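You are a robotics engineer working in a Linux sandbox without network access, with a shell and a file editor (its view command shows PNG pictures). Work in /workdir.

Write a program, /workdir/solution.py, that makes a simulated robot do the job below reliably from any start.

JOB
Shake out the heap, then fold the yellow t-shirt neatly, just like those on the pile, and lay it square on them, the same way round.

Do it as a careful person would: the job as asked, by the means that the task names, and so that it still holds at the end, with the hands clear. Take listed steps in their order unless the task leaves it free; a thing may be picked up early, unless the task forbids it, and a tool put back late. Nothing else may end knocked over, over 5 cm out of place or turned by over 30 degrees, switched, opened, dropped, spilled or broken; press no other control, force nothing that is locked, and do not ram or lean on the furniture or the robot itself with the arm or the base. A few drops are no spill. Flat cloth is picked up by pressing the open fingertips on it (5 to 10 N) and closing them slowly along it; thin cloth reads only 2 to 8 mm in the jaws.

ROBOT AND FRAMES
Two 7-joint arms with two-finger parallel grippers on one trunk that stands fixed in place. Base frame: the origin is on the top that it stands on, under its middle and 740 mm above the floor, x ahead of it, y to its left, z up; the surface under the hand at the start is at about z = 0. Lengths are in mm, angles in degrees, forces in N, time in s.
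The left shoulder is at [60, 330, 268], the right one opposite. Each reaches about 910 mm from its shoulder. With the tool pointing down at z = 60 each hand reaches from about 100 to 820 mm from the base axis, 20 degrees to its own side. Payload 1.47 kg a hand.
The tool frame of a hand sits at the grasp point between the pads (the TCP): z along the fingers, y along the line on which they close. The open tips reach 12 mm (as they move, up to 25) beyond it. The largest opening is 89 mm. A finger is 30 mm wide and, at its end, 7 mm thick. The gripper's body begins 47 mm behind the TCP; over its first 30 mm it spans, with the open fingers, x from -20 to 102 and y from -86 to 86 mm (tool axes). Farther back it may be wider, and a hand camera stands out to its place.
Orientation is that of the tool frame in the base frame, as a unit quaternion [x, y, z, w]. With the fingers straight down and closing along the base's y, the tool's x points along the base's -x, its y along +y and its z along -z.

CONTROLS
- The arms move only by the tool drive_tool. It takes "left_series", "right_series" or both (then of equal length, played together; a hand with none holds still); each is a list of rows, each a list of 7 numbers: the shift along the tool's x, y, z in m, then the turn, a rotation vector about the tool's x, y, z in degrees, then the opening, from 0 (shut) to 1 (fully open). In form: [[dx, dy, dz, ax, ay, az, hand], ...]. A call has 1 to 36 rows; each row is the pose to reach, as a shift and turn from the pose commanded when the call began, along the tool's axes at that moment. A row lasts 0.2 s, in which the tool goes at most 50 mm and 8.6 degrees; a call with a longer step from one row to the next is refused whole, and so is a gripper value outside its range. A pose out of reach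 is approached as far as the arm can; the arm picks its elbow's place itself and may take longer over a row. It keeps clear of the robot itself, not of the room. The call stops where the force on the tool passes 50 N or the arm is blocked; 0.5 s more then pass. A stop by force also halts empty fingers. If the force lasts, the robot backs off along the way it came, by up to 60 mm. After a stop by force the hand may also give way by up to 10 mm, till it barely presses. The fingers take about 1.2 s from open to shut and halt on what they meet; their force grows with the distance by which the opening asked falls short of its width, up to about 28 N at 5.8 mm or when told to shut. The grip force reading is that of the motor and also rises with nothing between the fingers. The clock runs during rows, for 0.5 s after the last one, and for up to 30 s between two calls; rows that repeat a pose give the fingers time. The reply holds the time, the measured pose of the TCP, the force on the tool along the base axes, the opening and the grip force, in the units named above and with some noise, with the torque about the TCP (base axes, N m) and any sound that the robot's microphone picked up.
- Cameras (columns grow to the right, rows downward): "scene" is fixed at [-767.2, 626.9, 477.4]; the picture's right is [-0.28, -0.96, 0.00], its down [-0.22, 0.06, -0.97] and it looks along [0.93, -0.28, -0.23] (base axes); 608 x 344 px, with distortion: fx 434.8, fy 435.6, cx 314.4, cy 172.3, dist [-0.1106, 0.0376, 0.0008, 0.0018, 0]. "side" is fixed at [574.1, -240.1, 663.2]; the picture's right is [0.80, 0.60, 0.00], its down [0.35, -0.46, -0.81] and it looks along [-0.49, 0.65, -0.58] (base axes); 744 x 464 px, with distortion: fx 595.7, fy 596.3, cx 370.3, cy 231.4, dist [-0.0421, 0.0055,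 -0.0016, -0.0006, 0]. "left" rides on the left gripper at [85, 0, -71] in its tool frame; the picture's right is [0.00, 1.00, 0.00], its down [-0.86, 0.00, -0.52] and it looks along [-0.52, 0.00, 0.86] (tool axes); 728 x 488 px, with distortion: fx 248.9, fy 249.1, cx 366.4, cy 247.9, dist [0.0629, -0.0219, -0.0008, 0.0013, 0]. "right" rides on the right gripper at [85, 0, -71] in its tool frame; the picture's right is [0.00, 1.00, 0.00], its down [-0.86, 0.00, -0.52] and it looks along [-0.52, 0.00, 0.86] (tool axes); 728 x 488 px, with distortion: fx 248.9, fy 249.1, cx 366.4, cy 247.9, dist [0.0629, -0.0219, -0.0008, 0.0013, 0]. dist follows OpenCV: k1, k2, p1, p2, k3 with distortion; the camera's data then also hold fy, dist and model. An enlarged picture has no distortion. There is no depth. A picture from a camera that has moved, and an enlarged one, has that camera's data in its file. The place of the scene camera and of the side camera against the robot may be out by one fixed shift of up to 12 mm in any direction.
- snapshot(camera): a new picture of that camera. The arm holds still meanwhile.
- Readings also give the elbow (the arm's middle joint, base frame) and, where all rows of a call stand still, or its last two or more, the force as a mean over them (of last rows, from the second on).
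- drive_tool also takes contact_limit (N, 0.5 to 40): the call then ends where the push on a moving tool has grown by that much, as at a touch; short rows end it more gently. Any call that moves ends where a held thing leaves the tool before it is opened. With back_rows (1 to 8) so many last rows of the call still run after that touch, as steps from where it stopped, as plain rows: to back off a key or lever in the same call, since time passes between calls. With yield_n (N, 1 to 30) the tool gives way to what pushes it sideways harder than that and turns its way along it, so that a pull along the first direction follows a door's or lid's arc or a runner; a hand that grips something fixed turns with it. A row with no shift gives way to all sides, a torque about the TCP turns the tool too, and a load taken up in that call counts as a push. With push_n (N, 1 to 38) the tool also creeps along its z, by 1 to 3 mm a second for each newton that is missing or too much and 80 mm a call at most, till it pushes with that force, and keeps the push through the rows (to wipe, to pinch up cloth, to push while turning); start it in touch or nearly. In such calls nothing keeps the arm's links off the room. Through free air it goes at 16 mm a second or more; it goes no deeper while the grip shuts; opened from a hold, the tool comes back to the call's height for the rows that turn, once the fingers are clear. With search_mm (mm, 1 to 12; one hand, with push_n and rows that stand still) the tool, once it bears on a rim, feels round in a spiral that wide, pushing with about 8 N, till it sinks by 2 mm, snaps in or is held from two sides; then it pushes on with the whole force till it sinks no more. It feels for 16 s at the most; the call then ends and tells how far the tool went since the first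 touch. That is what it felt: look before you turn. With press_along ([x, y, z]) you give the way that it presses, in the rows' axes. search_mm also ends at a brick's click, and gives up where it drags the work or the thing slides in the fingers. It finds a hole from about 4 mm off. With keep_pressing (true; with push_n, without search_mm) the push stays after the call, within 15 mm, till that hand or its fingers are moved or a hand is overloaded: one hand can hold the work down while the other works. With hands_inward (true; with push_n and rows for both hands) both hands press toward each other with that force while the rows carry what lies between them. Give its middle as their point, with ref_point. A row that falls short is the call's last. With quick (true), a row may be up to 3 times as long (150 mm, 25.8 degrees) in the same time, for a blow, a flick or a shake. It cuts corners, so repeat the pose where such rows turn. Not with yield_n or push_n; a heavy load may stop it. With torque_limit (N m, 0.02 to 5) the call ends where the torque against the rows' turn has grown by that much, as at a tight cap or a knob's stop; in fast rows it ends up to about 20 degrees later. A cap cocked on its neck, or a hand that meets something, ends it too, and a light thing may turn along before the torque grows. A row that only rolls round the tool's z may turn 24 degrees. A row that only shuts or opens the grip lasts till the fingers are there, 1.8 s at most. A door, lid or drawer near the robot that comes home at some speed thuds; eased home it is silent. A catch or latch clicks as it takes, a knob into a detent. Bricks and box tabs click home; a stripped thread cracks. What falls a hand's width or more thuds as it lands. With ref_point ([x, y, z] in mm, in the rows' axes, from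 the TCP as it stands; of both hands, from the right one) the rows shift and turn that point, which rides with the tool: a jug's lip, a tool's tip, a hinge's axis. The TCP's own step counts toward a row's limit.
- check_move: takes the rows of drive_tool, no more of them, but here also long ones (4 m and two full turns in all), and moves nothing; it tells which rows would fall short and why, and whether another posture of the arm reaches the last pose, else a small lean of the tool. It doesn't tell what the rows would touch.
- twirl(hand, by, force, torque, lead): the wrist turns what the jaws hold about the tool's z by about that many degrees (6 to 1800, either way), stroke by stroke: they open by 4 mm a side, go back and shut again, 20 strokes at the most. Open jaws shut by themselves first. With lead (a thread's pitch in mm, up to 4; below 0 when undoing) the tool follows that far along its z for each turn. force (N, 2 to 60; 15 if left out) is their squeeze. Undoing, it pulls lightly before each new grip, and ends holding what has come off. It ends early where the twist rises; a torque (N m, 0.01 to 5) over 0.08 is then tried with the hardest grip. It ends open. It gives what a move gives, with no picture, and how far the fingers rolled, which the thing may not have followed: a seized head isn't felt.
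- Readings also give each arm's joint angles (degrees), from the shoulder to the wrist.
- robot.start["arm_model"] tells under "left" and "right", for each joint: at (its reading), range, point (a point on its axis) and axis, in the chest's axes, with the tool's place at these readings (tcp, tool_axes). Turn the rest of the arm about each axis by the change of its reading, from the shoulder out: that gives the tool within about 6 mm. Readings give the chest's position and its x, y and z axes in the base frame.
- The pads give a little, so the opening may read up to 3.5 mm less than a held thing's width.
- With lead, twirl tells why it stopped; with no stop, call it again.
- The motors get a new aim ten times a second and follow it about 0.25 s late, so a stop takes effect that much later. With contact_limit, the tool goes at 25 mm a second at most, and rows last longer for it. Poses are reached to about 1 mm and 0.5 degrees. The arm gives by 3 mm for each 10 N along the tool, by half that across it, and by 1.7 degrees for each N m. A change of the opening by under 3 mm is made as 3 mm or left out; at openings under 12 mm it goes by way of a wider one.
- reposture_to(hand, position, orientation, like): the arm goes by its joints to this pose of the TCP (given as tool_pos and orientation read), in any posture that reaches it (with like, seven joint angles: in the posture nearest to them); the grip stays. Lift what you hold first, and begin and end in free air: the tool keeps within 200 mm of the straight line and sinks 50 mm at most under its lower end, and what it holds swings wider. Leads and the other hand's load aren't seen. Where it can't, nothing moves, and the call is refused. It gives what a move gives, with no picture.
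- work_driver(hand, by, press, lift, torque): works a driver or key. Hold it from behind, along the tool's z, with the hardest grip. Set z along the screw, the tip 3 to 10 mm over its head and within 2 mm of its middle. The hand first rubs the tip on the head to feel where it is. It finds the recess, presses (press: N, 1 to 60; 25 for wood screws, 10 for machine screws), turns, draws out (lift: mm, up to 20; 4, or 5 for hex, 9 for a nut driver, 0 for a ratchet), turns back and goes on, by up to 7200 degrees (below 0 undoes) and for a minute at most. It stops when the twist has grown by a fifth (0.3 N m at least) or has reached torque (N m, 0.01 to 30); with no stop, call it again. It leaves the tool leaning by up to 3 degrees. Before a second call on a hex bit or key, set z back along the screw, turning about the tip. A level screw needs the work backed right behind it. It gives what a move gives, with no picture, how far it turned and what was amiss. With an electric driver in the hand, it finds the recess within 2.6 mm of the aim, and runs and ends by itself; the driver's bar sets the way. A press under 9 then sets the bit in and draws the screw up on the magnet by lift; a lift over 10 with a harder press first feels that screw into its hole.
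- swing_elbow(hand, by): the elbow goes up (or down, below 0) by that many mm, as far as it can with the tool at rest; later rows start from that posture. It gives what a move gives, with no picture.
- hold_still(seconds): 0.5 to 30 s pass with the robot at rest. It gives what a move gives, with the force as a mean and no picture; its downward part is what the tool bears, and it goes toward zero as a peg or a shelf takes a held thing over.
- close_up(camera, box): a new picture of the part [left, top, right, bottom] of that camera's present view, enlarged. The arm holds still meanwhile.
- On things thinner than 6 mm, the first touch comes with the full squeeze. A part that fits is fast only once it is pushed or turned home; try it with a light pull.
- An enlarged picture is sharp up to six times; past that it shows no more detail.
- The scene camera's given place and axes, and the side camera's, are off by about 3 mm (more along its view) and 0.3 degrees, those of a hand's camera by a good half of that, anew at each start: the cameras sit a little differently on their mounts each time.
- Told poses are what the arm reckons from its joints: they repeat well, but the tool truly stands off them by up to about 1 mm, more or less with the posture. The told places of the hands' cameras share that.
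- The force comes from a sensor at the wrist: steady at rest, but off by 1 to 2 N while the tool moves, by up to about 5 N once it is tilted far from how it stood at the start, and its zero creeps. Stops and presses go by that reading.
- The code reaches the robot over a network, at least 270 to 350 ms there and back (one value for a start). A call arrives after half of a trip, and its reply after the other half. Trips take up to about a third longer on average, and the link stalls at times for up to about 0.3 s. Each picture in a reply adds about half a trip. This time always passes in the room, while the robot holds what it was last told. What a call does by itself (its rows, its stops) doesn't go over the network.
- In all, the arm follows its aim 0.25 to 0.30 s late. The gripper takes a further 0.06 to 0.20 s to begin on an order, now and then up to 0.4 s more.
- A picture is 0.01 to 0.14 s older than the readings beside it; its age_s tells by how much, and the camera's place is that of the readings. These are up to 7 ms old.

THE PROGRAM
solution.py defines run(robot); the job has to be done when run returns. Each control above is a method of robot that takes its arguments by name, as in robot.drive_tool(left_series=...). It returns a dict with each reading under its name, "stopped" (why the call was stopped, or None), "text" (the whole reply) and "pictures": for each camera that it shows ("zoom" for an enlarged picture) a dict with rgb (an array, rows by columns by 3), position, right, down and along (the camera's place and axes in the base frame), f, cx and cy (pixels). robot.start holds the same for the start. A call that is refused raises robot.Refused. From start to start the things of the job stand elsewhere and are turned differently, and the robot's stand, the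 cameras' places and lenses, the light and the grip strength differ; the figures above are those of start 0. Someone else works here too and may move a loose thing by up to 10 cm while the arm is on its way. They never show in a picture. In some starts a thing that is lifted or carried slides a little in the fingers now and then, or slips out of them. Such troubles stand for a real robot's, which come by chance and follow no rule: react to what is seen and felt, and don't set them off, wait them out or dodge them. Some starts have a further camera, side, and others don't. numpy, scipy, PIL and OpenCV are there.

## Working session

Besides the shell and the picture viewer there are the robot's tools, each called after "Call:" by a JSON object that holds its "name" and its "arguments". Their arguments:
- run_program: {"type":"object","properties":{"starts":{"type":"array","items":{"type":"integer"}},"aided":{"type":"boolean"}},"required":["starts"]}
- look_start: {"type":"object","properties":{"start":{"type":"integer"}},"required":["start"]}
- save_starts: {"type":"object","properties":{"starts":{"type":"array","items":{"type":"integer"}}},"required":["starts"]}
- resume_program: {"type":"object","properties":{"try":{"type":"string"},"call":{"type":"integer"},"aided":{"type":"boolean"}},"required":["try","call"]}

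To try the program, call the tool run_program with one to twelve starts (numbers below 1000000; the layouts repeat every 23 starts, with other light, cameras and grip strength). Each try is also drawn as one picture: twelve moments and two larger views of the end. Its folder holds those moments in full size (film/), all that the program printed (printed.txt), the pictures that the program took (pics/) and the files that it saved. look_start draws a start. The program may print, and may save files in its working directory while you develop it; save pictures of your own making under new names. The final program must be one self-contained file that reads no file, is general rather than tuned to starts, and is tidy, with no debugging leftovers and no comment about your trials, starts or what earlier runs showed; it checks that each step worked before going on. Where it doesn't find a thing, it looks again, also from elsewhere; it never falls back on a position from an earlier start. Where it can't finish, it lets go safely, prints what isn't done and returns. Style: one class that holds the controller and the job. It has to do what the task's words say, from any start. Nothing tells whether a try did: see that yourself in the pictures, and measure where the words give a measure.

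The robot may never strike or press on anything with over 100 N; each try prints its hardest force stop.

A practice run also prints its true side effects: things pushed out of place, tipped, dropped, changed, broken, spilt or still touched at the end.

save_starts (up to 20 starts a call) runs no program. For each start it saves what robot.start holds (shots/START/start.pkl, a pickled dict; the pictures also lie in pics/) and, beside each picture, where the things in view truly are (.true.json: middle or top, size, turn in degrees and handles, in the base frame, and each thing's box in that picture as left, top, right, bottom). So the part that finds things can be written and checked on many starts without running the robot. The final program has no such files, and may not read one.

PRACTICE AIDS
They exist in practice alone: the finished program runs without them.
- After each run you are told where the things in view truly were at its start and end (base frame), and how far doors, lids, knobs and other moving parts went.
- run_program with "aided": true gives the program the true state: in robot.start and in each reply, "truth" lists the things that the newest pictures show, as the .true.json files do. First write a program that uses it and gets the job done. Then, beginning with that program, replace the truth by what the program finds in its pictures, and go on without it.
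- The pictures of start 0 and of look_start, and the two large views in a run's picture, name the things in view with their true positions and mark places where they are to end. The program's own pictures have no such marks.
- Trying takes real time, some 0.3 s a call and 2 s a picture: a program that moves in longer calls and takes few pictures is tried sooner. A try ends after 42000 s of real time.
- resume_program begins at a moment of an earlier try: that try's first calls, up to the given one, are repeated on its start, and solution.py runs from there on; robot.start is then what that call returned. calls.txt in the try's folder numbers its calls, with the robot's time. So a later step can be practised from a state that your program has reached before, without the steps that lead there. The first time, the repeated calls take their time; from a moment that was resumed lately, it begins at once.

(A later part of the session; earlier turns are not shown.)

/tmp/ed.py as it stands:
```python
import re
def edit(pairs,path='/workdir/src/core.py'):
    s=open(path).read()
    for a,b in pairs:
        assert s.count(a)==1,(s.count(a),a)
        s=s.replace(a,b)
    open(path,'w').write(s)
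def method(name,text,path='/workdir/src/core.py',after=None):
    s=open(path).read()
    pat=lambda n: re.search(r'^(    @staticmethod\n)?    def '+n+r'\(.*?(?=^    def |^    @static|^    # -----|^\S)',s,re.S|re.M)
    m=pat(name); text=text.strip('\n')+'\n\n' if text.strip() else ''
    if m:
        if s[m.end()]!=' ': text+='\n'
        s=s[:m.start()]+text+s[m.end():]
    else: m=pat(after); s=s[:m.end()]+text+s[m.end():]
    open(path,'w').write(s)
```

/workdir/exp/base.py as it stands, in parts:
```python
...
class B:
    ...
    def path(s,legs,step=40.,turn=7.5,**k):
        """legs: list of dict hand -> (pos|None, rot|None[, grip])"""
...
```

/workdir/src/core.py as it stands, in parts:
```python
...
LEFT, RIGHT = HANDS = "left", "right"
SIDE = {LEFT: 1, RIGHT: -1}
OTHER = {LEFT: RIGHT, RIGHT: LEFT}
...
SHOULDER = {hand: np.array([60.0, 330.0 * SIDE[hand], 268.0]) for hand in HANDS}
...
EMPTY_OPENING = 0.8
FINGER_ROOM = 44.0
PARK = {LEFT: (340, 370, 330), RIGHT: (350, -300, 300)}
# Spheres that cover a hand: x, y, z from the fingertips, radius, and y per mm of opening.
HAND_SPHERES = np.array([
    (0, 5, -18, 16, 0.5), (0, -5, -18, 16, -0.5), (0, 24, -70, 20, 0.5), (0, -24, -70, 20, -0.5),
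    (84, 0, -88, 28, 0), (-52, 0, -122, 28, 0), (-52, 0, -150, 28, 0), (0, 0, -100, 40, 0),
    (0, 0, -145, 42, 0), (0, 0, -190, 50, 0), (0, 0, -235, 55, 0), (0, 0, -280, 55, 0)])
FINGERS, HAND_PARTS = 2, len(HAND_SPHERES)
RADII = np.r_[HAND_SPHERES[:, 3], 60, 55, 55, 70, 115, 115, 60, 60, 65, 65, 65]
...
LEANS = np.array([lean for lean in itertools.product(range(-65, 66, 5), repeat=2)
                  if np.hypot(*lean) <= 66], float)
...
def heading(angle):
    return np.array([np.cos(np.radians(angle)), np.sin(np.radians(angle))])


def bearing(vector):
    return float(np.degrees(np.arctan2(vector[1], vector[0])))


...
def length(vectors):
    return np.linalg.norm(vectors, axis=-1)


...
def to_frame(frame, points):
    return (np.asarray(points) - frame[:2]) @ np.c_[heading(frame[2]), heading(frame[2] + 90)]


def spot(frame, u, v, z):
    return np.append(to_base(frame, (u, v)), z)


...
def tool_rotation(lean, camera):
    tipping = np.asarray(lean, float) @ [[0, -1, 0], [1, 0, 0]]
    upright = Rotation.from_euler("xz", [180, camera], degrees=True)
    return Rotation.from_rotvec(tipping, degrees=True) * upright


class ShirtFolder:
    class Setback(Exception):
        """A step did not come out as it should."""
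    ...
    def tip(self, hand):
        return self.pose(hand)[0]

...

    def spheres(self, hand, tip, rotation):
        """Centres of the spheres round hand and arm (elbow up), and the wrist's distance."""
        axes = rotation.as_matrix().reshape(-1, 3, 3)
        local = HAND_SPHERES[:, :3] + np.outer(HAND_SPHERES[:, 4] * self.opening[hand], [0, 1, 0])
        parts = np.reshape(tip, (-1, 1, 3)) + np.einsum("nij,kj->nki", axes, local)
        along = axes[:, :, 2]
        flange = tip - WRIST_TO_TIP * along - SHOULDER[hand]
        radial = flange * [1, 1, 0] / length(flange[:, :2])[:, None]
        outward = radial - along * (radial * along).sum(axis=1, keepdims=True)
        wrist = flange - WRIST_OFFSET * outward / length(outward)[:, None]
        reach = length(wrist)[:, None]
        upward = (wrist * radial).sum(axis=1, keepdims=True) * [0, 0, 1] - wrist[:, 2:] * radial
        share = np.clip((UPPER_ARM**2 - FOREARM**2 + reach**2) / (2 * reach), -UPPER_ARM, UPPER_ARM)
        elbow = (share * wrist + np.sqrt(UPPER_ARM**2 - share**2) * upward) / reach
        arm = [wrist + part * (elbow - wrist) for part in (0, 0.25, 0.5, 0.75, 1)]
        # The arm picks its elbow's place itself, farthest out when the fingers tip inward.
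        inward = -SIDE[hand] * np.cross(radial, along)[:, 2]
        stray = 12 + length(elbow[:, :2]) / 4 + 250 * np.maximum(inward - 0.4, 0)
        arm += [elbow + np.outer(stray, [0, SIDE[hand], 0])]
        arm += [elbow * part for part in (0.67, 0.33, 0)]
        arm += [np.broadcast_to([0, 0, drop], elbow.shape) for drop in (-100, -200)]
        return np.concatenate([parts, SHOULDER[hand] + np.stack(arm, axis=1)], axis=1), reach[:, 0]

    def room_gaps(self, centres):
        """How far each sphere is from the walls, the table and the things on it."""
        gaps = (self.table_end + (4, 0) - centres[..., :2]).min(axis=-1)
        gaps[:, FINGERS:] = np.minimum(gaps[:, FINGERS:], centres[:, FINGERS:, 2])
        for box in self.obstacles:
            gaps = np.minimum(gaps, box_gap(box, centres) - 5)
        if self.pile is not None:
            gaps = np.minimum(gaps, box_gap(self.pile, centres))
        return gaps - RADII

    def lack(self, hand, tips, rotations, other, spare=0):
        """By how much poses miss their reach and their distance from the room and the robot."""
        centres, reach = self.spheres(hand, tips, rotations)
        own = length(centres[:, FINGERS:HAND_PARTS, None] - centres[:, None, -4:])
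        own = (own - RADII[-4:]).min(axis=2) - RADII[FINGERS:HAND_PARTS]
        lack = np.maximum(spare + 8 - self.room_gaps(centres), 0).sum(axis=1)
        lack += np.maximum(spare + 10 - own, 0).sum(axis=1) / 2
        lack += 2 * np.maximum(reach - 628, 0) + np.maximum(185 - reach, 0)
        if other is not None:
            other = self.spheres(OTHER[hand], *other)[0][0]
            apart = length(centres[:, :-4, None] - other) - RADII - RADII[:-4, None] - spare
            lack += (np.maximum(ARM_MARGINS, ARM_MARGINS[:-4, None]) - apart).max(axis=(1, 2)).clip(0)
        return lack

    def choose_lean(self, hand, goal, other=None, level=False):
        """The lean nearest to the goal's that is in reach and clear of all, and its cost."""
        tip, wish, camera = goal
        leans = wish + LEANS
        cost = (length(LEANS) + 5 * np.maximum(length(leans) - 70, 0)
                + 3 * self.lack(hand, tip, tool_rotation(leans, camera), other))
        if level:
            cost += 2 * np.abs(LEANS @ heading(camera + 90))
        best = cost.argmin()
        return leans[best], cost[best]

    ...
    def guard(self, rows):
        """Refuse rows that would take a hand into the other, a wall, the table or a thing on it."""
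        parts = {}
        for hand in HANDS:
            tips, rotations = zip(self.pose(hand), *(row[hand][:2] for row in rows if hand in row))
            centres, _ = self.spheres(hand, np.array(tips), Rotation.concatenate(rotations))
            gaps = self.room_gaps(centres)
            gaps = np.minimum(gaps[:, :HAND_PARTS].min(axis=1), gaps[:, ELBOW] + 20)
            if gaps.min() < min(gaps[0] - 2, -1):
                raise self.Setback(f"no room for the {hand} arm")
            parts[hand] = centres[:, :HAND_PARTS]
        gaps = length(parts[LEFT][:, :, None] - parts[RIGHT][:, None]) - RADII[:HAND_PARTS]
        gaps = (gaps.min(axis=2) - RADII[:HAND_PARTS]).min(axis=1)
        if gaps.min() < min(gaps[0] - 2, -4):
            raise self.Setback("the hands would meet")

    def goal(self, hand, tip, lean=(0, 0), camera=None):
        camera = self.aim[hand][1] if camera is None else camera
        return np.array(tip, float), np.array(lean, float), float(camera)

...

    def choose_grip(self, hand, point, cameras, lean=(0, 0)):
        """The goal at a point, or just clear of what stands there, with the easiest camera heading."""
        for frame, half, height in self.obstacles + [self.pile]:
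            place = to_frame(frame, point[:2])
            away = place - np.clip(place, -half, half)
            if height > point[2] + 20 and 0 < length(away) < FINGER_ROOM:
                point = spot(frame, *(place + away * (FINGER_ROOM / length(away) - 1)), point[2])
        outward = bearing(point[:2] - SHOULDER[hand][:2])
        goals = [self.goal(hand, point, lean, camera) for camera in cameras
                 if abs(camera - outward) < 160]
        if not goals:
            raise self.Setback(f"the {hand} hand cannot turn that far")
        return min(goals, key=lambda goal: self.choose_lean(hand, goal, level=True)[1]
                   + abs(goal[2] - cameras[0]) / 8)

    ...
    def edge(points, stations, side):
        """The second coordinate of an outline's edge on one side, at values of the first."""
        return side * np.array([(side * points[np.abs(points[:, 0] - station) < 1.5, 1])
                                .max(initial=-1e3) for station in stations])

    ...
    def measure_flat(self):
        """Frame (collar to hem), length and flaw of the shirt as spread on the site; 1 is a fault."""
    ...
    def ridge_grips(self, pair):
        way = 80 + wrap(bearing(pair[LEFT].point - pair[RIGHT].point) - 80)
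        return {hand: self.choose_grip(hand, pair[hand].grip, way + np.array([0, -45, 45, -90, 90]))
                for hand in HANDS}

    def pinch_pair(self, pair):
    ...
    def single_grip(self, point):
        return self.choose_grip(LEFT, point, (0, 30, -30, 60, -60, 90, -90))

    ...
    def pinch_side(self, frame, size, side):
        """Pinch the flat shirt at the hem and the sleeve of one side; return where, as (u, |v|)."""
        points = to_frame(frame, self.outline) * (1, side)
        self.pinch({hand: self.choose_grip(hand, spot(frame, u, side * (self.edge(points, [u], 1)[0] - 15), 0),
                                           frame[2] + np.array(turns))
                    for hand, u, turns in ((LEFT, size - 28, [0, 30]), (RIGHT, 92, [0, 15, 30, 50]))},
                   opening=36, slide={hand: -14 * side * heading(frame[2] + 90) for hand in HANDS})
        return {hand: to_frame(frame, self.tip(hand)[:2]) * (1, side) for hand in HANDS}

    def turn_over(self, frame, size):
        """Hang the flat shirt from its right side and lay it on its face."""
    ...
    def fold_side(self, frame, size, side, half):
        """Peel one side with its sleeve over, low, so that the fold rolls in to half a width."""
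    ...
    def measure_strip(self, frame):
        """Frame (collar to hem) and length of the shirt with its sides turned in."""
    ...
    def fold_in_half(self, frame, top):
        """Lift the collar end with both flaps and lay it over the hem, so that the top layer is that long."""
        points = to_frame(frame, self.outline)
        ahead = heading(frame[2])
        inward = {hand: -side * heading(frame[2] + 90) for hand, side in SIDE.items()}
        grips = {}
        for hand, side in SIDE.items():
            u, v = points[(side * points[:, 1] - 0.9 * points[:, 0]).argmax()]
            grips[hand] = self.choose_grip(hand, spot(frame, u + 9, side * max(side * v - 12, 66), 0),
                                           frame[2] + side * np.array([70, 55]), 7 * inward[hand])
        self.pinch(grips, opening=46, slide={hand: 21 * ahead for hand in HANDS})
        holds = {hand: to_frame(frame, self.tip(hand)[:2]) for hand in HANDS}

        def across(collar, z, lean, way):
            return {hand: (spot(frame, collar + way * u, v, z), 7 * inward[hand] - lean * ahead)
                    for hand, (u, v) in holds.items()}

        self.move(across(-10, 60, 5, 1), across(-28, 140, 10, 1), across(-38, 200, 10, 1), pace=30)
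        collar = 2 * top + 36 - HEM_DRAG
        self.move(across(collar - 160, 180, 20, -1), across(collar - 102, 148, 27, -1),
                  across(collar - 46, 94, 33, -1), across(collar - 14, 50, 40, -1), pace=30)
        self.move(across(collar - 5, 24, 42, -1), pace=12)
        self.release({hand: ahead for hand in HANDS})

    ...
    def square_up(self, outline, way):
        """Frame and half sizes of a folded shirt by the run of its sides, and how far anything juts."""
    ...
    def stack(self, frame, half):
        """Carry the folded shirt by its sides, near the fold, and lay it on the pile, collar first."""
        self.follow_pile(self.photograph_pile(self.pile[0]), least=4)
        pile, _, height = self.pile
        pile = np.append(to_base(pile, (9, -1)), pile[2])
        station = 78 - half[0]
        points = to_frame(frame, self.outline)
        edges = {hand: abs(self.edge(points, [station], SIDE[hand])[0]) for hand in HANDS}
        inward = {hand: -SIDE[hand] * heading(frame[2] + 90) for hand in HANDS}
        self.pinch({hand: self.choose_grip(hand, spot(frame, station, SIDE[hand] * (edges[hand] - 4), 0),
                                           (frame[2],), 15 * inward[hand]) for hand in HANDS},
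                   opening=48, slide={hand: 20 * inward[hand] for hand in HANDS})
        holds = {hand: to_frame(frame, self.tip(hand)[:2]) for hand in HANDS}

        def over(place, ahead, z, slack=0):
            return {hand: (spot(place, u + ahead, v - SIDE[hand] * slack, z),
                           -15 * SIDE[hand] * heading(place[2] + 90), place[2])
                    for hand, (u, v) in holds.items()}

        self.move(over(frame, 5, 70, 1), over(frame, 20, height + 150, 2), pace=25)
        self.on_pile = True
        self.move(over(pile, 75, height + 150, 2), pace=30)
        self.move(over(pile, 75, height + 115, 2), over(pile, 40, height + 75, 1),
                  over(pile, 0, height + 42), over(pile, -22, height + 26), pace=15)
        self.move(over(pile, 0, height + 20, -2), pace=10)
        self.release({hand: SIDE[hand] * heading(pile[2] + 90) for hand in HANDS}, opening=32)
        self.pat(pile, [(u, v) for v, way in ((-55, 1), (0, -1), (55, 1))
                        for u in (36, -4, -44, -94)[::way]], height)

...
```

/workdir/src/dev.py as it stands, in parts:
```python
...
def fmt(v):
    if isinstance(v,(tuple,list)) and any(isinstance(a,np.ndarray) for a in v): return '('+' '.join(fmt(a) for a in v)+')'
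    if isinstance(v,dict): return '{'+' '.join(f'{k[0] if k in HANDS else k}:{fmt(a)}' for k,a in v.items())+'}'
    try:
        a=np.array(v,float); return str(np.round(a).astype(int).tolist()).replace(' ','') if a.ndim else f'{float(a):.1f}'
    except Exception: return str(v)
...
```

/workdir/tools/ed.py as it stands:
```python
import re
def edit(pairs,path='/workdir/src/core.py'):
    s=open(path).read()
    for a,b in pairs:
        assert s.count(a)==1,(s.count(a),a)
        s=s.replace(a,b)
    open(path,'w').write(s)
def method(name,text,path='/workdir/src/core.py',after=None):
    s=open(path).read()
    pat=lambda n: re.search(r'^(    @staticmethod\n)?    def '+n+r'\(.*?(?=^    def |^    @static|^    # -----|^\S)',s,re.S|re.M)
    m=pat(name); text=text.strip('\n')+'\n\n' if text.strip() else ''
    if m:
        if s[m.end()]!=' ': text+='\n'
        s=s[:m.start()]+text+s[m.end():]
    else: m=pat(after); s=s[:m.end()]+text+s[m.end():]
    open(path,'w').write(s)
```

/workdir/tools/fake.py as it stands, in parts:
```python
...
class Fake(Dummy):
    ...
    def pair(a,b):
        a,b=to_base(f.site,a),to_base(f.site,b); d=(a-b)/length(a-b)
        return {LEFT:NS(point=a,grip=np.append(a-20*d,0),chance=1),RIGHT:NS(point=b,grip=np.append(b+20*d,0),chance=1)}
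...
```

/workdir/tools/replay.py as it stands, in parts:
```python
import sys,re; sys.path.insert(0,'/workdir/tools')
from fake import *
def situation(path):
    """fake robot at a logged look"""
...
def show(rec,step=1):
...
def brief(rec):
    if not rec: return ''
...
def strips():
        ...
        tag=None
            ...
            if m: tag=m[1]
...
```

```bash
cd /workdir; cat > /tmp/e.py <<'E'
import sys; sys.path.insert(0,'/workdir/tools')
from ed import *
edit([("(frame[2],), 15 * inward[hand]) for hand in HANDS},","frame[2] + np.array([0, 180]), 15 * inward[hand])\n                    for hand in HANDS},"),
("""        holds = {hand: to_frame(frame, self.tip(hand)[:2]) for hand in HANDS}

        def over(""","""        holds = {hand: to_frame(frame, self.tip(hand)[:2]) for hand in HANDS}
        turns = {hand: self.aim[hand][1] - frame[2] for hand in HANDS}

        def over("""),
("heading(place[2] + 90), place[2])","heading(place[2] + 90), place[2] + turns[hand])"),
])
E
python3 /tmp/e.py; cat > tools/chain.py <<'E'
import sys; sys.path.insert(0,"/workdir/tools")
from replay import *
g=ShirtFolder.guard; ref=[]
def guard(s,rows):
    try: g(s,rows)
    except s.Setback as e: ref.append(str(e)+str([fmt(r[0]) for r in rows[-1].values()]))
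ShirtFolder.guard=guard
what=sys.argv[1].split(',')
for s in strips():
    if len(sys.argv)>2 and not any(a in s for a in sys.argv[2].split(',')): continue
    d,v=s.split('/'); k=int(v[1:])
    for name in what:
        j={'turn':k-2,'right':k-2,'left':k-2,'half':k,'stack':k+1}[name]
        if not glob.glob(f'/workdir/runs/{d}/v{j:02d}_look.pkl'): continue
        f,rec=situation(f'{d}/v{j:02d}'); ref.clear(); cams=[]
        pinch=f.pinch; f.pinch=lambda grips,**k:(cams.extend(g[2]-f.site[2] for g in grips.values()),pinch(grips,**k))
        if name=='half': f.fold_in_half(f.measure_strip(f.site)[0],229)
        elif name=='stack':
            f.pat=lambda *a:None; f.stack(*f.square_up(f.outline,f.site[2])[:2])
        elif name=='turn': f.turn_over(*f.measure_flat()[:2])
        else: f.fold_side(*f.measure_flat()[:2],-1 if name=='right' else 1,91)
        print(d[1:3],d[9:].rjust(2),int(f.table_end[1]),name,fmt(cams),brief(rec),*ref)
        if len(sys.argv)>3: show(rec)
E
python3 tools/chain.py right,left,half,stack | sort -k4,4 -k3,3 | cut -c1-220
```

```text
42  3 532 half [72,-68] apart   5 hands   5 elbow   9 j2 -24 room   8 own 132 re 192-533 lean 42 p  2 | room   8 own 192 re 262-627 lean 34 p  7
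45 11 533 half [74,-66] apart   5 hands   5 elbow   6 j2 -26 room  33 own  95 re 185-504 lean 43 p  8 | room   8 own 192 re 255-628 lean 34 p  7
45 20 533 half [74,-66] apart   8 hands   8 elbow   8 j2 -26 room   8 own 119 re 195-529 lean 43 p  4 | room   9 own 192 re 289-628 lean 33 p  7
42  9 534 half [69,-71] apart  12 hands  12 elbow   9 j2 -26 room   8 own 126 re 191-533 lean 43 p  4 | room   7 own 192 re 276-626 lean 34 p  7
45 21 536 half [70,-70] apart   9 hands   9 elbow   3 j2 -28 room   8 own 117 re 190-534 lean 42 p  8 | room   6 own 192 re 260-623 lean 39 p 25
45 16 580 half [74,-66] apart   4 hands   4 elbow  20 j2 -40 room  12 own 115 re 189-525 lean 41 p 13 | room   8 own 192 re 304-628 lean 29 p 25
45 16 580 half [74,-66] apart  12 hands  12 elbow  10 j2 -42 room  10 own 104 re 185-528 lean 43 p 13 | room   8 own 192 re 316-627 lean 34 p 14
42  7 629 half [74,-66] apart   0 hands   0 elbow  33 j2 -53 room  10 own  94 re 179-529 lean 43 p 13 | room   8 own 192 re 340-628 lean 28 p 21
45 13 630 half [71,-69] apart   2 hands   2 elbow  41 j2 -55 room   8 own  89 re 175-531 lean 42 p 18 | room  10 own 192 re 340-628 lean 30 p 27
42  2 631 half [55,-70] apart  31 hands  31 elbow  83 j2 -52 room   7 own  91 re 189-530 lean 40 p 26 | room   8 own 192 re 356-628 lean 30 p  7
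45  8 636 half [69,-71] apart  -2 hands  -2 elbow  56 j2 -57 room   8 own  82 re 178-532 lean 43 p 29 | room  10 own 192 re 329-628 lean 36 p 32
45 17 727 half [80,-60] apart   1 hands   1 elbow 154 j2 -64 room  17 own  60 re 173-520 lean 43 p 34 | room   7 own 192 re 371-628 lean 36 p 35
42  0 732 half [79,-61] apart -17 hands -17 elbow 120 j2 -72 room  32 own  19 re 128-491 lean 49 p 49 | room   7 own 192 re 371-628 lean 47 p 32 the hands would meet['[198,317,19]', '[235,167,22]'] the hands would meet['
45 22 734 half [59,-66] apart  27 hands  27 elbow 154 j2 -58 room   8 own  70 re 175-549 lean 42 p 28 | room   7 own 192 re 371-628 lean 26 p  7
42  4 738 half [56,-69] apart  12 hands  12 elbow 163 j2 -59 room   7 own  60 re 176-547 lean 39 p 28 | room   8 own 192 re 371-626 lean 25 p  7
45  1 742 half [55,-70] apart  13 hands  13 elbow 176 j2 -57 room   8 own  71 re 181-544 lean 43 p 28 | room   7 own 192 re 371-628 lean 27 p  7
42  3 532 left [3,53] apart  27 hands 121 elbow  53 j2   1 room   7 own 315 re 435-598 lean 50 p  0 | room  27 own 192 re 298-520 lean 50 p  0
45 11 533 left [2,52] apart  32 hands 143 elbow  56 j2   1 room  23 own 313 re 401-573 lean 50 p  0 | room  15 own 192 re 284-517 lean 50 p  0
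45 20 533 left [4,54] apart  30 hands 129 elbow  49 j2   1 room  10 own 315 re 423-588 lean 50 p  0 | room  27 own 192 re 338-523 lean 50 p  0
42  9 534 left [0,50] apart  26 hands 130 elbow  57 j2   1 room  18 own 315 re 419-598 lean 50 p  0 | room  24 own 192 re 301-518 lean 50 p  0
45 21 536 left [-2,48] apart  27 hands 139 elbow  54 j2   1 room   9 own 313 re 436-591 lean 50 p  0 | room  18 own 192 re 308-546 lean 50 p  0
45 16 580 left [2,52] apart  30 hands 138 elbow  83 j2   0 room   8 own 310 re 429-574 lean 50 p  0 | room  16 own 192 re 335-582 lean 50 p  0
45 16 580 left [3,3] apart  33 hands  88 elbow  83 j2   0 room   7 own 310 re 434-550 lean 49 p  0 | room  23 own 192 re 347-560 lean 50 p  0
42  7 629 left [4,19] apart  27 hands  90 elbow 112 j2   1 room   9 own 312 re 429-552 lean 50 p  0 | room  20 own 192 re 370-614 lean 50 p  0
45 13 630 left [0,50] apart  27 hands 116 elbow 110 j2   1 room   7 own 311 re 437-524 lean 49 p  0 | room  22 own 192 re 371-611 lean 50 p  5
42  2 631 left [1,31] apart  28 hands  85 elbow 116 j2   0 room   6 own 309 re 435-512 lean 50 p  0 | room  26 own 192 re 371-602 lean 50 p  7
45  8 636 left [-1,49] apart  28 hands 124 elbow 119 j2   1 room   9 own 311 re 436-534 lean 49 p  0 | room  25 own 192 re 371-608 lean 50 p  5
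45 17 727 left [12,42] apart  25 hands 101 elbow 185 j2   1 room  23 own 314 re 401-516 lean 50 p  0 | room  26 own 192 re 371-611 lean 50 p 15
42  0 732 left [10,60] apart  20 hands 130 elbow 187 j2   1 room  23 own 309 re 391-473 lean 50 p  0 | room  25 own 192 re 371-618 lean 50 p 25
45 22 734 left [3,53] apart  22 hands 117 elbow 181 j2   1 room  10 own 310 re 436-500 lean 49 p  0 | room  23 own 192 re 371-628 lean 50 p 27
42  4 738 left [0,50] apart  28 hands 123 elbow 181 j2   1 room   6 own 310 re 436-494 lean 49 p  0 | room  20 own 192 re 371-627 lean 50 p 27
45  1 742 left [1,51] apart  18 hands 125 elbow 184 j2   1 room   7 own 311 re 436-502 lean 49 p  0 | room  32 own 192 re 371-626 lean 50 p 34
42  3 532 right [33,33] apart  30 hands 115 elbow   9 j2  11 room   8 own 313 re 422-565 lean 47 p 11 | room   9 own 147 re 285-525 lean 50 p  0
45 11 533 right [32,2] apart  23 hands 107 elbow   8 j2  11 room  11 own 290 re 390-555 lean 46 p  0 | room  20 own 168 re 263-573 lean 50 p  0
45 20 533 right [34,19] apart  27 hands  95 elbow  10 j2   8 room   8 own 302 re 411-551 lean 48 p 14 | room  13 own 186 re 301-530 lean 50 p  7
42  9 534 right [30,30] apart  29 hands 118 elbow   8 j2  12 room  14 own 320 re 417-577 lean 45 p  0 | room  14 own 162 re 291-531 lean 50 p  0
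45 21 536 right [28,28] apart  17 hands 124 elbow   7 j2  10 room   7 own 315 re 412-580 lean 46 p  0 | room  23 own 161 re 288-575 lean 50 p  0
45 16 580 right [3,33] apart  19 hands  62 elbow  10 j2   7 room   7 own 306 re 416-533 lean 53 p 25 | room  20 own 192 re 332-588 lean 50 p  0
45 16 580 right [32,32] apart  16 hands 122 elbow   8 j2   6 room  12 own 326 re 420-544 lean 45 p  5 | room  23 own 192 re 324-605 lean 50 p  0
42  7 629 right [4,34] apart  20 hands  66 elbow  10 j2   3 room   8 own 302 re 410-514 lean 52 p 25 | room  14 own 192 re 360-623 lean 50 p  0
45 13 630 right [0,30] apart  23 hands  64 elbow  12 j2   3 room   6 own 294 re 406-517 lean 53 p 25 | room   9 own 192 re 351-608 lean 50 p  0
42  2 631 right [31,51] apart  15 hands 121 elbow  18 j2   4 room   2 own 341 re 451-524 lean 50 p 11 | room  17 own 192 re 346-622 lean 50 p  0
45  8 636 right [29,29] apart  25 hands 115 elbow  19 j2   3 room   8 own 336 re 434-512 lean 50 p 10 | room  10 own 192 re 357-624 lean 50 p  0
45 17 727 right [42,12] apart  28 hands  99 elbow  70 j2   0 room  14 own 308 re 393-511 lean 50 p  0 | room   9 own 192 re 349-618 lean 45 p 27
42  0 732 right [10,40] apart  27 hands 114 elbow  67 j2   0 room  23 own 308 re 391-469 lean 50 p  0 | room  16 own 192 re 371-613 lean 38 p  0
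45 22 734 right [3,33] apart  24 hands  74 elbow  72 j2   1 room   7 own 310 re 410-479 lean 51 p 21 | room  12 own 192 re 371-614 lean 39 p  0
42  4 738 right [30,30] apart  24 hands 107 elbow  73 j2   0 room   6 own 324 re 434-485 lean 50 p  5 | room  22 own 192 re 371-610 lean 34 p  0
45  1 742 right [1,1] apart  26 hands  84 elbow  82 j2   0 room   7 own 302 re 405-479 lean 53 p 21 | room  12 own 192 re 371-619 lean 39 p 16
42  3 532 stack [4,4] apart  -1 hands  -1 elbow  11 j2 -59 room  -9 own  93 re 185-371 lean 63 p 15 | room  11 own 132 re 232-573 lean 73 p 39
45 11 533 stack [0,0] apart  28 hands  62 elbow   9 j2 -58 room   7 own  89 re 185-372 lean 21 p 17 | room  19 own 192 re 278-587 lean 15 p 15
45 20 533 stack [2,2] apart  38 hands  54 elbow  20 j2 -51 room   3 own 115 re 186-383 lean 15 p 15 | room   7 own 192 re 300-599 lean 25 p 25
42  9 534 stack [-5,175] apart  43 hands  46 elbow  18 j2 -51 room   7 own 111 re 191-383 lean 15 p 15 | room  12 own 192 re 346-611 lean 15 p 15
45 21 536 stack [5,5] apart  32 hands  42 elbow   9 j2 -45 room   8 own 141 re 188-394 lean 15 p 15 | room  17 own 192 re 359-604 lean 15 p 15
45 16 580 stack [5,5] apart  41 hands  48 elbow  65 j2 -52 room   4 own 123 re 186-382 lean 15 p 15 | room  12 own 192 re 357-625 lean 20 p 16
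45 16 580 stack [9,9] apart  30 hands  33 elbow  76 j2 -52 room   7 own 121 re 188-382 lean 18 p 15 | room  -1 own 172 re 296-628 lean 51 p 51 no room for the right arm['[375,213,15]', '[435,30,20]']
42  7 629 stack [5,5] apart  47 hands  65 elbow 139 j2 -42 room   5 own 130 re 183-415 lean 18 p 15 | room   9 own 192 re 329-628 lean 35 p 35
45 13 630 stack [9,9] apart  29 hands  47 elbow 143 j2 -53 room   2 own 150 re 206-382 lean 15 p 15 | room   2 own 192 re 371-627 lean 25 p 25
42  2 631 stack [-3,177] apart  -9 hands  -9 elbow 157 j2 -52 room  -7 own 134 re 187-384 lean 55 p 15 | room  20 own 192 re 371-626 lean 72 p 15 the hands would meet['[232,372,190]']
42  0 732 stack [4,4] apart  29 hands  67 elbow 251 j2 -41 room   2 own 102 re 191-410 lean 30 p 15 | room  15 own 192 re 371-627 lean 42 p 15
45 22 734 stack [1,1] apart  28 hands  71 elbow 244 j2 -41 room   7 own 143 re 252-410 lean 15 p 15 | room   5 own 192 re 371-629 lean 43 p 34
42  4 738 stack [7,7] apart  34 hands  65 elbow 234 j2 -35 room   7 own 172 re 242-424 lean 15 p 15 | room   0 own 192 re 371-628 lean 56 p 39
45  1 742 stack [-1,-1] apart  26 hands  53 elbow 253 j2 -39 room   6 own 151 re 254-414 lean 15 p 15 | room   8 own 192 re 371-628 lean 46 p 19
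```

```bash
cd /workdir; cat > /tmp/e.py <<'E'
import sys; sys.path.insert(0,'/workdir/tools')
from ed import *
edit([("    def spheres(self, hand, tip, rotation):","    def spheres(self, hand, tip, rotation, opening=None):"),
("""        local = HAND_SPHERES[:, :3] + np.outer(HAND_SPHERES[:, 4] * self.opening[hand], [0, 1, 0])
""","""        opening = self.opening[hand] if opening is None else opening
        local = HAND_SPHERES[:, :3] + np.outer(HAND_SPHERES[:, 4] * opening, [0, 1, 0])
"""),
("def lack(self, hand, tips, rotations, other, spare=0):","def lack(self, hand, tips, rotations, other, opening=None, spare=0):"),
("centres, reach = self.spheres(hand, tips, rotations)","centres, reach = self.spheres(hand, tips, rotations, opening)"),
("other = self.spheres(OTHER[hand], *other)[0][0]","other = self.spheres(OTHER[hand], *other, opening)[0][0]"),
("""        cost = (length(LEANS) + 5 * np.maximum(length(leans) - 70, 0)
                + 3 * self.lack(hand, tip, tool_rotation(leans, camera), other))
""","""        lack = self.lack(hand, tip, tool_rotation(leans, camera), other, PINCH_OPENING if level else None)
        cost = length(LEANS) + 3 * lack + 5 * np.maximum(length(leans) - 70, 0)
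"""),
("FINGER_ROOM = 44.0\n","PINCH_OPENING = 42.0\nFINGER_ROOM = 44.0\n"),
("""        self.pinch({hand: self.choose_grip(hand, spot(frame, station, SIDE[hand] * (edges[hand] - 4), 0),
                                           frame[2] + np.array([0, 180]), 15 * inward[hand])
                    for hand in HANDS},
                   opening=48, slide={hand: 20 * inward[hand] for hand in HANDS})
""","""        grips = self.choose_grips({hand: (spot(frame, station, side * (edges[hand] - 4), 0),
                                          frame[2] - side * np.array([0, 20]), 15 * inward[hand])
                                   for hand, side in SIDE.items()})
        self.pinch(grips, opening=48, slide={hand: 20 * inward[hand] for hand in HANDS})
"""),
("""            grips[hand] = self.choose_grip(hand, spot(frame, u + 9, side * max(side * v - 12, 66), 0),
                                           frame[2] + side * np.array([70, 55]), 7 * inward[hand])
        self.pinch(grips, opening=46,""","""            wishes[hand] = (spot(frame, u + 9, side * max(side * v - 12, 66), 0),
                            frame[2] + side * np.array([70, 55]), 7 * inward[hand])
        self.pinch(self.choose_grips(wishes), opening=46,"""),
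("""        grips = {}
        for hand, side in SIDE.items():
            u, v =""","""        wishes = {}
        for hand, side in SIDE.items():
            u, v ="""),
("""        self.pinch({hand: self.choose_grip(hand, spot(frame, u, side * (self.edge(points, [u], 1)[0] - 15), 0),
                                           frame[2] + np.array(turns))
                    for hand, u, turns in ((LEFT, size - 28, [0, 30]), (RIGHT, 92, [0, 15, 30, 50]))},
                   opening=36, slide""","""        grips = self.choose_grips({
            hand: (spot(frame, u, side * (self.edge(points, [u], 1)[0] - 15), 0), frame[2] + np.array(turns))
            for hand, u, turns in ((LEFT, size - 28, [0, 30]), (RIGHT, 92, [0, 15, 30]))})
        self.pinch(grips, opening=36, slide"""),
("""        return {hand: self.choose_grip(hand, pair[hand].grip, way + np.array([0, -45, 45, -90, 90]))
                for hand in HANDS}
""","""        cameras = way + np.array([0, -45, 45, -90, 90])
        return self.choose_grips({hand: (pair[hand].grip, cameras) for hand in HANDS})
"""),
("return self.choose_grip(LEFT, point, (0, 30, -30, 60, -60, 90, -90))","return self.choose_grips({LEFT: (point, (0, 30, -30, 60, -60, 90, -90))})[LEFT]"),
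("min(gaps[0] - 2, -4)","min(gaps[0] - 2, -5)"),
])
method('choose_grip','''
    def beside_things(self, point):
        """The point, moved if need be so that open fingers fit beside what stands on the table."""
        for frame, half, height in self.obstacles + [self.pile]:
            place = to_frame(frame, point[:2])
            away = place - np.clip(place, -half, half)
            if height > point[2] + 20 and 0 < length(away) < FINGER_ROOM:
                point = spot(frame, *(place + away * (FINGER_ROOM / length(away) - 1)), point[2])
        return point

    def choose_grips(self, wishes):
        """Goals for wishes {hand: (point, camera headings[, lean])} that leave the hands at ease."""
        grips, other = {}, None
        for hand in sorted(wishes, reverse=True):
            point, cameras, lean = (*wishes[hand], (0, 0))[:3]
            outward = bearing(point[:2] - SHOULDER[hand][:2])
            goals = [self.goal(hand, self.beside_things(point), lean, camera) for camera in cameras
                     if abs(camera - outward) < 160]
            if not goals:
                raise self.Setback(f"the {hand} hand cannot turn that far")
            leans, costs = zip(*(self.choose_lean(hand, goal, other, level=True) for goal in goals))
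            best = np.argmin([cost + abs(goal[2] - cameras[0]) / 8 for cost, goal in zip(costs, goals)])
            grips[hand], other = goals[best], (point, tool_rotation(leans[best], goals[best][2]))
        return {hand: grips[hand] for hand in wishes}
''')
E
python3 /tmp/e.py; python3 tools/chain.py right,left,half,stack | sort -k4,4 -k3,3 | cut -c1-220 | sed 's/  */ /g'
```

```text
42 3 532 half [72,-68] apart 5 hands 5 elbow 9 j2 -24 room 8 own 132 re 192-533 lean 42 p 2 | room 8 own 192 re 262-627 lean 34 p 7
45 11 533 half [74,-66] apart 5 hands 5 elbow 6 j2 -26 room 33 own 95 re 185-504 lean 43 p 8 | room 8 own 192 re 255-628 lean 34 p 7
45 20 533 half [74,-66] apart 8 hands 8 elbow 8 j2 -26 room 8 own 119 re 195-529 lean 43 p 4 | room 9 own 192 re 289-628 lean 33 p 7
42 9 534 half [69,-71] apart 12 hands 12 elbow 9 j2 -26 room 8 own 126 re 191-533 lean 43 p 4 | room 7 own 192 re 276-626 lean 34 p 7
45 21 536 half [55,-70] apart 8 hands 8 elbow 9 j2 -26 room 11 own 125 re 185-531 lean 41 p 10 | room 6 own 192 re 262-623 lean 34 p 13
45 16 580 half [59,-66] apart 4 hands 4 elbow 16 j2 -40 room 8 own 109 re 182-530 lean 41 p 15 | room 8 own 192 re 322-628 lean 33 p 14
45 16 580 half [59,-66] apart 18 hands 18 elbow 5 j2 -45 room 11 own 102 re 176-528 lean 43 p 22 | room 8 own 192 re 320-627 lean 34 p 7
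42 7 629 half [74,-66] apart 0 hands 0 elbow 33 j2 -53 room 10 own 94 re 179-529 lean 43 p 13 | room 8 own 192 re 340-628 lean 28 p 21
45 13 630 half [56,-69] apart 5 hands 5 elbow 35 j2 -56 room 6 own 85 re 173-531 lean 41 p 24 | room 10 own 192 re 333-628 lean 28 p 25
42 2 631 half [55,-70] apart 31 hands 31 elbow 83 j2 -52 room 7 own 91 re 189-530 lean 40 p 26 | room 8 own 192 re 356-628 lean 30 p 7
45 8 636 half [54,-71] apart 1 hands 1 elbow 50 j2 -58 room 8 own 79 re 168-531 lean 42 p 30 | room 10 own 192 re 322-628 lean 32 p 29
45 17 727 half [80,-60] apart 1 hands 1 elbow 154 j2 -64 room 17 own 60 re 173-520 lean 43 p 34 | room 7 own 192 re 371-628 lean 36 p 35
42 0 732 half [64,-61] apart 16 hands 16 elbow 167 j2 -73 room 21 own 20 re 182-495 lean 43 p 31 | room 7 own 192 re 371-628 lean 23 p 7
45 22 734 half [59,-66] apart 27 hands 27 elbow 154 j2 -58 room 8 own 70 re 175-549 lean 42 p 28 | room 7 own 192 re 371-628 lean 26 p 7
42 4 738 half [56,-69] apart 12 hands 12 elbow 163 j2 -59 room 7 own 60 re 176-547 lean 39 p 28 | room 8 own 192 re 371-626 lean 25 p 7
45 1 742 half [55,-70] apart 13 hands 13 elbow 176 j2 -57 room 8 own 71 re 181-544 lean 43 p 28 | room 7 own 192 re 371-628 lean 27 p 7
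42 3 532 left [3,3] apart 27 hands 92 elbow 53 j2 1 room 7 own 315 re 435-598 lean 50 p 0 | room 16 own 192 re 284-520 lean 50 p 0
45 11 533 left [2,32] apart 33 hands 118 elbow 56 j2 1 room 23 own 313 re 401-573 lean 50 p 0 | room 9 own 192 re 279-517 lean 50 p 0
45 20 533 left [4,4] apart 30 hands 102 elbow 49 j2 1 room 10 own 315 re 423-588 lean 50 p 0 | room 13 own 192 re 325-523 lean 50 p 0
42 9 534 left [0,0] apart 26 hands 96 elbow 57 j2 1 room 18 own 315 re 419-598 lean 50 p 0 | room 14 own 192 re 285-518 lean 50 p 0
45 21 536 left [-2,28] apart 29 hands 115 elbow 54 j2 1 room 9 own 313 re 436-591 lean 50 p 0 | room 12 own 192 re 303-546 lean 50 p 0
45 16 580 left [2,32] apart 29 hands 114 elbow 83 j2 0 room 8 own 310 re 429-574 lean 50 p 0 | room 10 own 192 re 330-582 lean 50 p 0
45 16 580 left [3,3] apart 33 hands 88 elbow 83 j2 0 room 7 own 310 re 434-550 lean 49 p 0 | room 23 own 192 re 347-560 lean 50 p 0
42 7 629 left [4,4] apart 27 hands 94 elbow 112 j2 1 room 9 own 312 re 429-552 lean 50 p 0 | room 16 own 192 re 363-614 lean 50 p 0
45 13 630 left [0,30] apart 24 hands 93 elbow 110 j2 1 room 7 own 311 re 437-524 lean 49 p 0 | room 16 own 192 re 371-604 lean 50 p 7
42 2 631 left [1,1] apart 27 hands 77 elbow 116 j2 0 room 6 own 309 re 435-512 lean 50 p 0 | room 22 own 192 re 364-624 lean 50 p 5
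45 8 636 left [-1,-1] apart 25 hands 95 elbow 119 j2 1 room 9 own 311 re 436-534 lean 49 p 0 | room 11 own 192 re 361-623 lean 50 p 5
45 17 727 left [12,42] apart 25 hands 101 elbow 185 j2 1 room 23 own 314 re 401-516 lean 50 p 0 | room 26 own 192 re 371-611 lean 50 p 15
42 0 732 left [10,25] apart 26 hands 100 elbow 187 j2 1 room 23 own 309 re 391-473 lean 50 p 0 | room 15 own 192 re 371-623 lean 50 p 21
45 22 734 left [3,33] apart 20 hands 93 elbow 181 j2 1 room 10 own 310 re 436-500 lean 49 p 0 | room 18 own 192 re 371-623 lean 50 p 27
42 4 738 left [0,30] apart 28 hands 97 elbow 181 j2 1 room 6 own 310 re 436-494 lean 49 p 0 | room 16 own 192 re 371-626 lean 50 p 27
45 1 742 left [1,31] apart 27 hands 101 elbow 184 j2 1 room 7 own 311 re 436-502 lean 49 p 0 | room 25 own 192 re 371-626 lean 50 p 25
42 3 532 right [33,33] apart 30 hands 115 elbow 9 j2 11 room 8 own 313 re 422-565 lean 47 p 11 | room 9 own 147 re 285-525 lean 50 p 0
45 11 533 right [32,2] apart 23 hands 107 elbow 8 j2 11 room 11 own 290 re 390-555 lean 46 p 0 | room 20 own 168 re 263-573 lean 50 p 0
45 20 533 right [34,19] apart 27 hands 95 elbow 10 j2 8 room 8 own 302 re 411-551 lean 48 p 14 | room 13 own 186 re 301-530 lean 50 p 7
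42 9 534 right [30,30] apart 29 hands 118 elbow 8 j2 12 room 14 own 320 re 417-577 lean 45 p 0 | room 14 own 162 re 291-531 lean 50 p 0
45 21 536 right [28,28] apart 17 hands 124 elbow 7 j2 10 room 7 own 315 re 412-580 lean 46 p 0 | room 23 own 161 re 288-575 lean 50 p 0
45 16 580 right [3,33] apart 19 hands 62 elbow 10 j2 7 room 7 own 306 re 416-533 lean 53 p 25 | room 20 own 192 re 332-588 lean 50 p 0
45 16 580 right [32,32] apart 16 hands 122 elbow 8 j2 6 room 12 own 326 re 420-544 lean 45 p 5 | room 23 own 192 re 324-605 lean 50 p 0
42 7 629 right [4,34] apart 20 hands 66 elbow 10 j2 3 room 8 own 302 re 410-514 lean 52 p 25 | room 14 own 192 re 360-623 lean 50 p 0
45 13 630 right [0,30] apart 23 hands 64 elbow 12 j2 3 room 6 own 294 re 406-517 lean 53 p 25 | room 9 own 192 re 351-608 lean 50 p 0
42 2 631 right [31,31] apart 23 hands 99 elbow 18 j2 4 room 2 own 341 re 451-524 lean 50 p 11 | room 12 own 192 re 322-628 lean 50 p 7
45 8 636 right [29,29] apart 25 hands 115 elbow 19 j2 3 room 8 own 336 re 434-512 lean 50 p 10 | room 10 own 192 re 357-624 lean 50 p 0
45 17 727 right [42,27] apart 27 hands 98 elbow 70 j2 0 room 14 own 308 re 393-511 lean 50 p 0 | room 9 own 192 re 344-616 lean 45 p 25
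42 0 732 right [10,40] apart 27 hands 114 elbow 67 j2 0 room 23 own 308 re 391-469 lean 50 p 0 | room 16 own 192 re 371-613 lean 38 p 0
45 22 734 right [3,33] apart 24 hands 74 elbow 72 j2 1 room 7 own 310 re 410-479 lean 51 p 21 | room 12 own 192 re 371-614 lean 39 p 0
42 4 738 right [30,30] apart 24 hands 107 elbow 73 j2 0 room 6 own 324 re 434-485 lean 50 p 5 | room 22 own 192 re 371-610 lean 34 p 0
45 1 742 right [1,1] apart 26 hands 84 elbow 82 j2 0 room 7 own 302 re 405-479 lean 53 p 21 | room 12 own 192 re 371-619 lean 39 p 16
42 3 532 stack [4,4] apart -1 hands -1 elbow 11 j2 -59 room -9 own 93 re 185-371 lean 63 p 15 | room 11 own 132 re 232-573 lean 73 p 39
45 11 533 stack [0,0] apart 28 hands 62 elbow 9 j2 -58 room 7 own 89 re 185-372 lean 21 p 17 | room 19 own 192 re 278-587 lean 15 p 15
45 20 533 stack [2,2] apart 38 hands 54 elbow 20 j2 -51 room 3 own 115 re 186-383 lean 15 p 15 | room 7 own 192 re 300-599 lean 25 p 25
42 9 534 stack [-5,15] apart 42 hands 56 elbow 18 j2 -51 room 7 own 111 re 191-383 lean 15 p 15 | room 7 own 192 re 300-606 lean 21 p 21
45 21 536 stack [5,5] apart 32 hands 42 elbow 9 j2 -45 room 8 own 141 re 188-394 lean 15 p 15 | room 17 own 192 re 359-604 lean 15 p 15
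45 16 580 stack [5,5] apart 41 hands 48 elbow 65 j2 -52 room 4 own 123 re 186-382 lean 15 p 15 | room 12 own 192 re 357-625 lean 20 p 16
45 16 580 stack [9,9] apart 30 hands 33 elbow 76 j2 -52 room 7 own 121 re 188-382 lean 18 p 15 | room -5 own 164 re 295-628 lean 50 p 50 no room for the right arm['[375,213,15]', '[435,30,22]']
42 7 629 stack [5,5] apart 47 hands 65 elbow 139 j2 -42 room 5 own 130 re 183-415 lean 18 p 15 | room 9 own 192 re 329-628 lean 35 p 35
45 13 630 stack [9,29] apart 28 hands 54 elbow 143 j2 -53 room 2 own 150 re 206-382 lean 15 p 15 | room 0 own 192 re 371-627 lean 24 p 24
42 2 631 stack [-3,17] apart 13 hands 43 elbow 157 j2 -52 room -7 own 134 re 187-384 lean 55 p 15 | room 16 own 192 re 338-627 lean 72 p 24
42 0 732 stack [4,4] apart 29 hands 67 elbow 251 j2 -41 room 2 own 102 re 191-410 lean 30 p 15 | room 15 own 192 re 371-627 lean 42 p 15
45 22 734 stack [1,1] apart 28 hands 71 elbow 244 j2 -41 room 7 own 143 re 252-410 lean 15 p 15 | room 5 own 192 re 371-629 lean 43 p 34
42 4 738 stack [7,7] apart 34 hands 65 elbow 234 j2 -35 room 7 own 172 re 242-424 lean 15 p 15 | room 0 own 192 re 371-628 lean 56 p 39
45 1 742 stack [-1,-1] apart 26 hands 53 elbow 253 j2 -39 room 6 own 151 re 254-414 lean 15 p 15 | room 8 own 192 re 371-628 lean 46 p 19
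```

```bash
cd /workdir; cat > /tmp/e.py <<'E'
import sys; sys.path.insert(0,'/workdir/tools')
from ed import *
edit([("        return gaps - RADII\n","        gaps[:, :FINGERS] += 6\n        return gaps - RADII\n"),
("FINGER_ROOM = 44.0","FINGER_ROOM = 42.0"),("(RIGHT, 92, [0, 15, 30])","(RIGHT, 92, [0, 15])")])
E
python3 /tmp/e.py; python3 tools/chain.py right,left | sort -k4,4 -k3,3 | sed 's/  */ /g' | cut -d' ' -f2-5,7,9,11,14- | awk 'NR%2'; python3 tools/chain.py stack 045_start16/v22 v | head -24 | cut -c1-150; grep survey runs/045_start16/log.txt;  grep -A7 '>> stack' runs/045_start16/log.txt | cut -c1-150
```

```text
3 532 left [3,3] 27 92 53 room 7 own 315 re 435-598 lean 50 p 0 | room 22 own 192 re 284-520 lean 50 p 0
20 533 left [4,4] 30 102 49 room 10 own 315 re 423-588 lean 50 p 0 | room 19 own 192 re 325-523 lean 50 p 0
21 536 left [-2,13] 28 106 54 room 9 own 313 re 436-591 lean 50 p 0 | room 12 own 192 re 297-548 lean 50 p 0
16 580 left [3,3] 33 88 83 room 7 own 310 re 434-550 lean 49 p 0 | room 23 own 192 re 347-560 lean 50 p 0
13 630 left [0,0] 29 90 110 room 7 own 311 re 437-524 lean 49 p 0 | room 15 own 192 re 358-611 lean 50 p 5
8 636 left [-1,-1] 25 95 119 room 9 own 311 re 436-534 lean 49 p 0 | room 17 own 192 re 361-623 lean 50 p 5
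0 732 left [10,25] 26 99 187 room 23 own 309 re 391-473 lean 50 p 0 | room 20 own 192 re 371-625 lean 50 p 21
4 738 left [0,15] 27 86 181 room 6 own 310 re 436-494 lean 49 p 0 | room 18 own 192 re 371-626 lean 50 p 27
3 532 right [33,3] 28 98 9 room 8 own 313 re 422-565 lean 47 p 11 | room 11 own 159 re 228-540 lean 50 p 16
20 533 right [34,19] 27 95 10 room 8 own 302 re 411-551 lean 48 p 14 | room 13 own 186 re 301-530 lean 50 p 7
21 536 right [28,13] 17 110 7 room 7 own 315 re 412-580 lean 46 p 0 | room 8 own 166 re 288-582 lean 50 p 0
16 580 right [32,17] 8 110 8 room 12 own 326 re 420-544 lean 45 p 5 | room 13 own 192 re 309-612 lean 50 p 5
13 630 right [0,0] 27 64 12 room 6 own 294 re 406-517 lean 53 p 25 | room 11 own 192 re 305-621 lean 50 p 16
8 636 right [29,-1] 18 102 19 room 8 own 336 re 431-512 lean 50 p 10 | room 12 own 192 re 307-603 lean 45 p 16
0 732 right [10,25] 27 101 67 room 23 own 308 re 391-469 lean 50 p 0 | room 15 own 192 re 371-612 lean 37 p 7
4 738 right [30,15] 24 96 73 room 6 own 324 re 434-485 lean 50 p 5 | room 12 own 192 re 371-623 lean 35 p 5
45 16 580 stack [5,5] apart  41 hands  48 elbow  65 j2 -52 room   4 own 123 re 186-382 lean 15 p 15 | room  12 own 192 re 357-625 lean 20 p 16
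   repo 365 543 [295,410,380] 12>-0 rm82 el156 own190 re382 [350,-300,300] 0>-90 rm257 el419 own192 re371
   repo 371 371 [350,215,190] 15>-75 rm168 el65 own161 re266 [350,-300,300] 0>-90 rm257 el419 own192 re371
   repo 48 48 [350,215,190] 15>-75 rm168 el65 own161 re266 [397,37,190] 15>105 rm105 el445 own328 re426
   row 87 87 [350,215,158] 15>-75 rm155 el70 own156 re246 [397,37,158] 15>105 rm85 el442 own327 re414
   row 87 87 [350,215,127] 15>-75 rm131 el78 own154 re229 [397,37,127] 15>105 rm58 el436 own322 re404
   row 87 87 [350,215,95] 15>-75 rm110 el88 own155 re216 [397,37,95] 15>105 rm37 el428 own315 re397
   row 86 86 [350,215,68] 15>-75 rm91 el100 own158 re207 [397,37,68] 15>92 rm30 el424 own300 re381
   row 85 85 [350,215,41] 15>-75 rm71 el114 own155 re202 [397,37,42] 15>79 rm14 el418 own286 re367
   row 84 84 [350,215,15] 15>-75 rm50 el122 own154 re200 [397,37,15] 16>67 rm12 el408 own273 re357
   push 131 131 [350,215,15] 15>-75 rm56 el122 own154 re200 [397,37,15] 16>67 rm18 el408 own273 re357
   push 91 91 [355,195,15] 15>-75 rm56 el123 own164 re209 [392,57,15] 16>67 rm33 el405 own281 re367
   row 91 91 [356,195,33] 15>-75 rm74 el124 own167 re212 [393,57,33] 15>79 rm36 el410 own294 re378
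   row 91 91 [358,196,52] 15>-75 rm93 el114 own171 re216 [395,58,52] 15>92 rm41 el414 own307 re392
   row 92 92 [360,196,70] 15>-75 rm111 el104 own175 re221 [396,59,70] 15>105 rm50 el416 own321 re406
   row 91 91 [362,196,89] 15>-75 rm130 el97 own175 re228 [399,60,89] 15>105 rm64 el421 own326 re412
   row 91 91 [365,197,108] 15>-75 rm150 el90 own175 re237 [401,60,108] 15>105 rm79 el425 own331 re418
   row 91 91 [367,197,127] 15>-75 rm166 el85 own177 re247 [403,61,127] 15>105 rm89 el428 own337 re424
   row 90 90 [370,198,146] 15>-75 rm178 el81 own180 re259 [406,62,146] 15>105 rm101 el431 own343 re432
   row 90 90 [372,198,165] 15>-75 rm192 el78 own184 re271 [408,63,165] 15>105 rm115 el434 own346 re440
   row 90 90 [375,199,184] 15>-75 rm206 el76 own190 re283 [410,64,184] 15>105 rm130 el436 own347 re449
   row 89 89 [372,224,184] 15>-76 rm190 el81 own178 re280 [406,89,184] 15>104 rm143 el431 own359 re461
   row 89 89 [370,249,184] 15>-77 rm177 el90 own169 re279 [402,114,184] 15>103 rm158 el425 own372 re474
   row 89 89 [368,275,184] 15>-78 rm167 el99 own163 re279 [397,138,184] 15>102 rm176 el419 own385 re487
[10 16s r14] # survey end=[716,580] pile=([297,431,4] [108,90] 34.4) mark=[274,431,5] site=[220,115,10] obst=([528,-87,0] [60,86] 78.0) ([500,-87,0] [60,64] 78.0) ([328,-274,0] [98,127] 8.0)
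[361 846s r8070] # >> stack 
[362 850s r8071]   l[295,411,380]t12 F0 w88.9 r[350,-300,300]t0 F0 w88.9 [-22,-52,-1,132,4,90,-22] [6,-37,0,134,0,83,6] repos  
[363 850s r8072] # pinch g={l:([353,214,0] [4,-14] 15.0) r:([399,40,0] [-4,14] 15.0)}
[364 853s r8075]   l[353,214,190]t15 F1 w88.9 r[350,-300,300]t0 F0 w88.9 [21,-38,-8,155,10,56,24] [6,-37,0,134,0,83,6] repos  
[365 855s r8076]   l[353,214,190]t15 F2 w88.9 r[400,39,190]t15 F1 w88.9 [21,-38,-8,155,10,55,24] [22,2,20,120,16,53,18] repos  
[366 858s r8078]   l[352,214,95]t15 F1 w48.0 r[400,41,95]t15 F1 w47.5 [24,-27,-10,164,15,35,18] [28,11,16,126,18,37,14] drive  
[367 860s r8086]   l[353,214,14]t15 F2 w48.0 r[399,40,15]t16 F2 w47.5 [37,-8,-18,165,38,16,-2] [34,18,12,136,10,12,21] drive  
[368 862s r8116]   l[360,193,14]t15 F5 w6.8 r[394,62,14]t16 F2 w7.3 [40,-5,-17,163,42,16,-1] [38,20,10,133,8,12,25] drive push_n 
```

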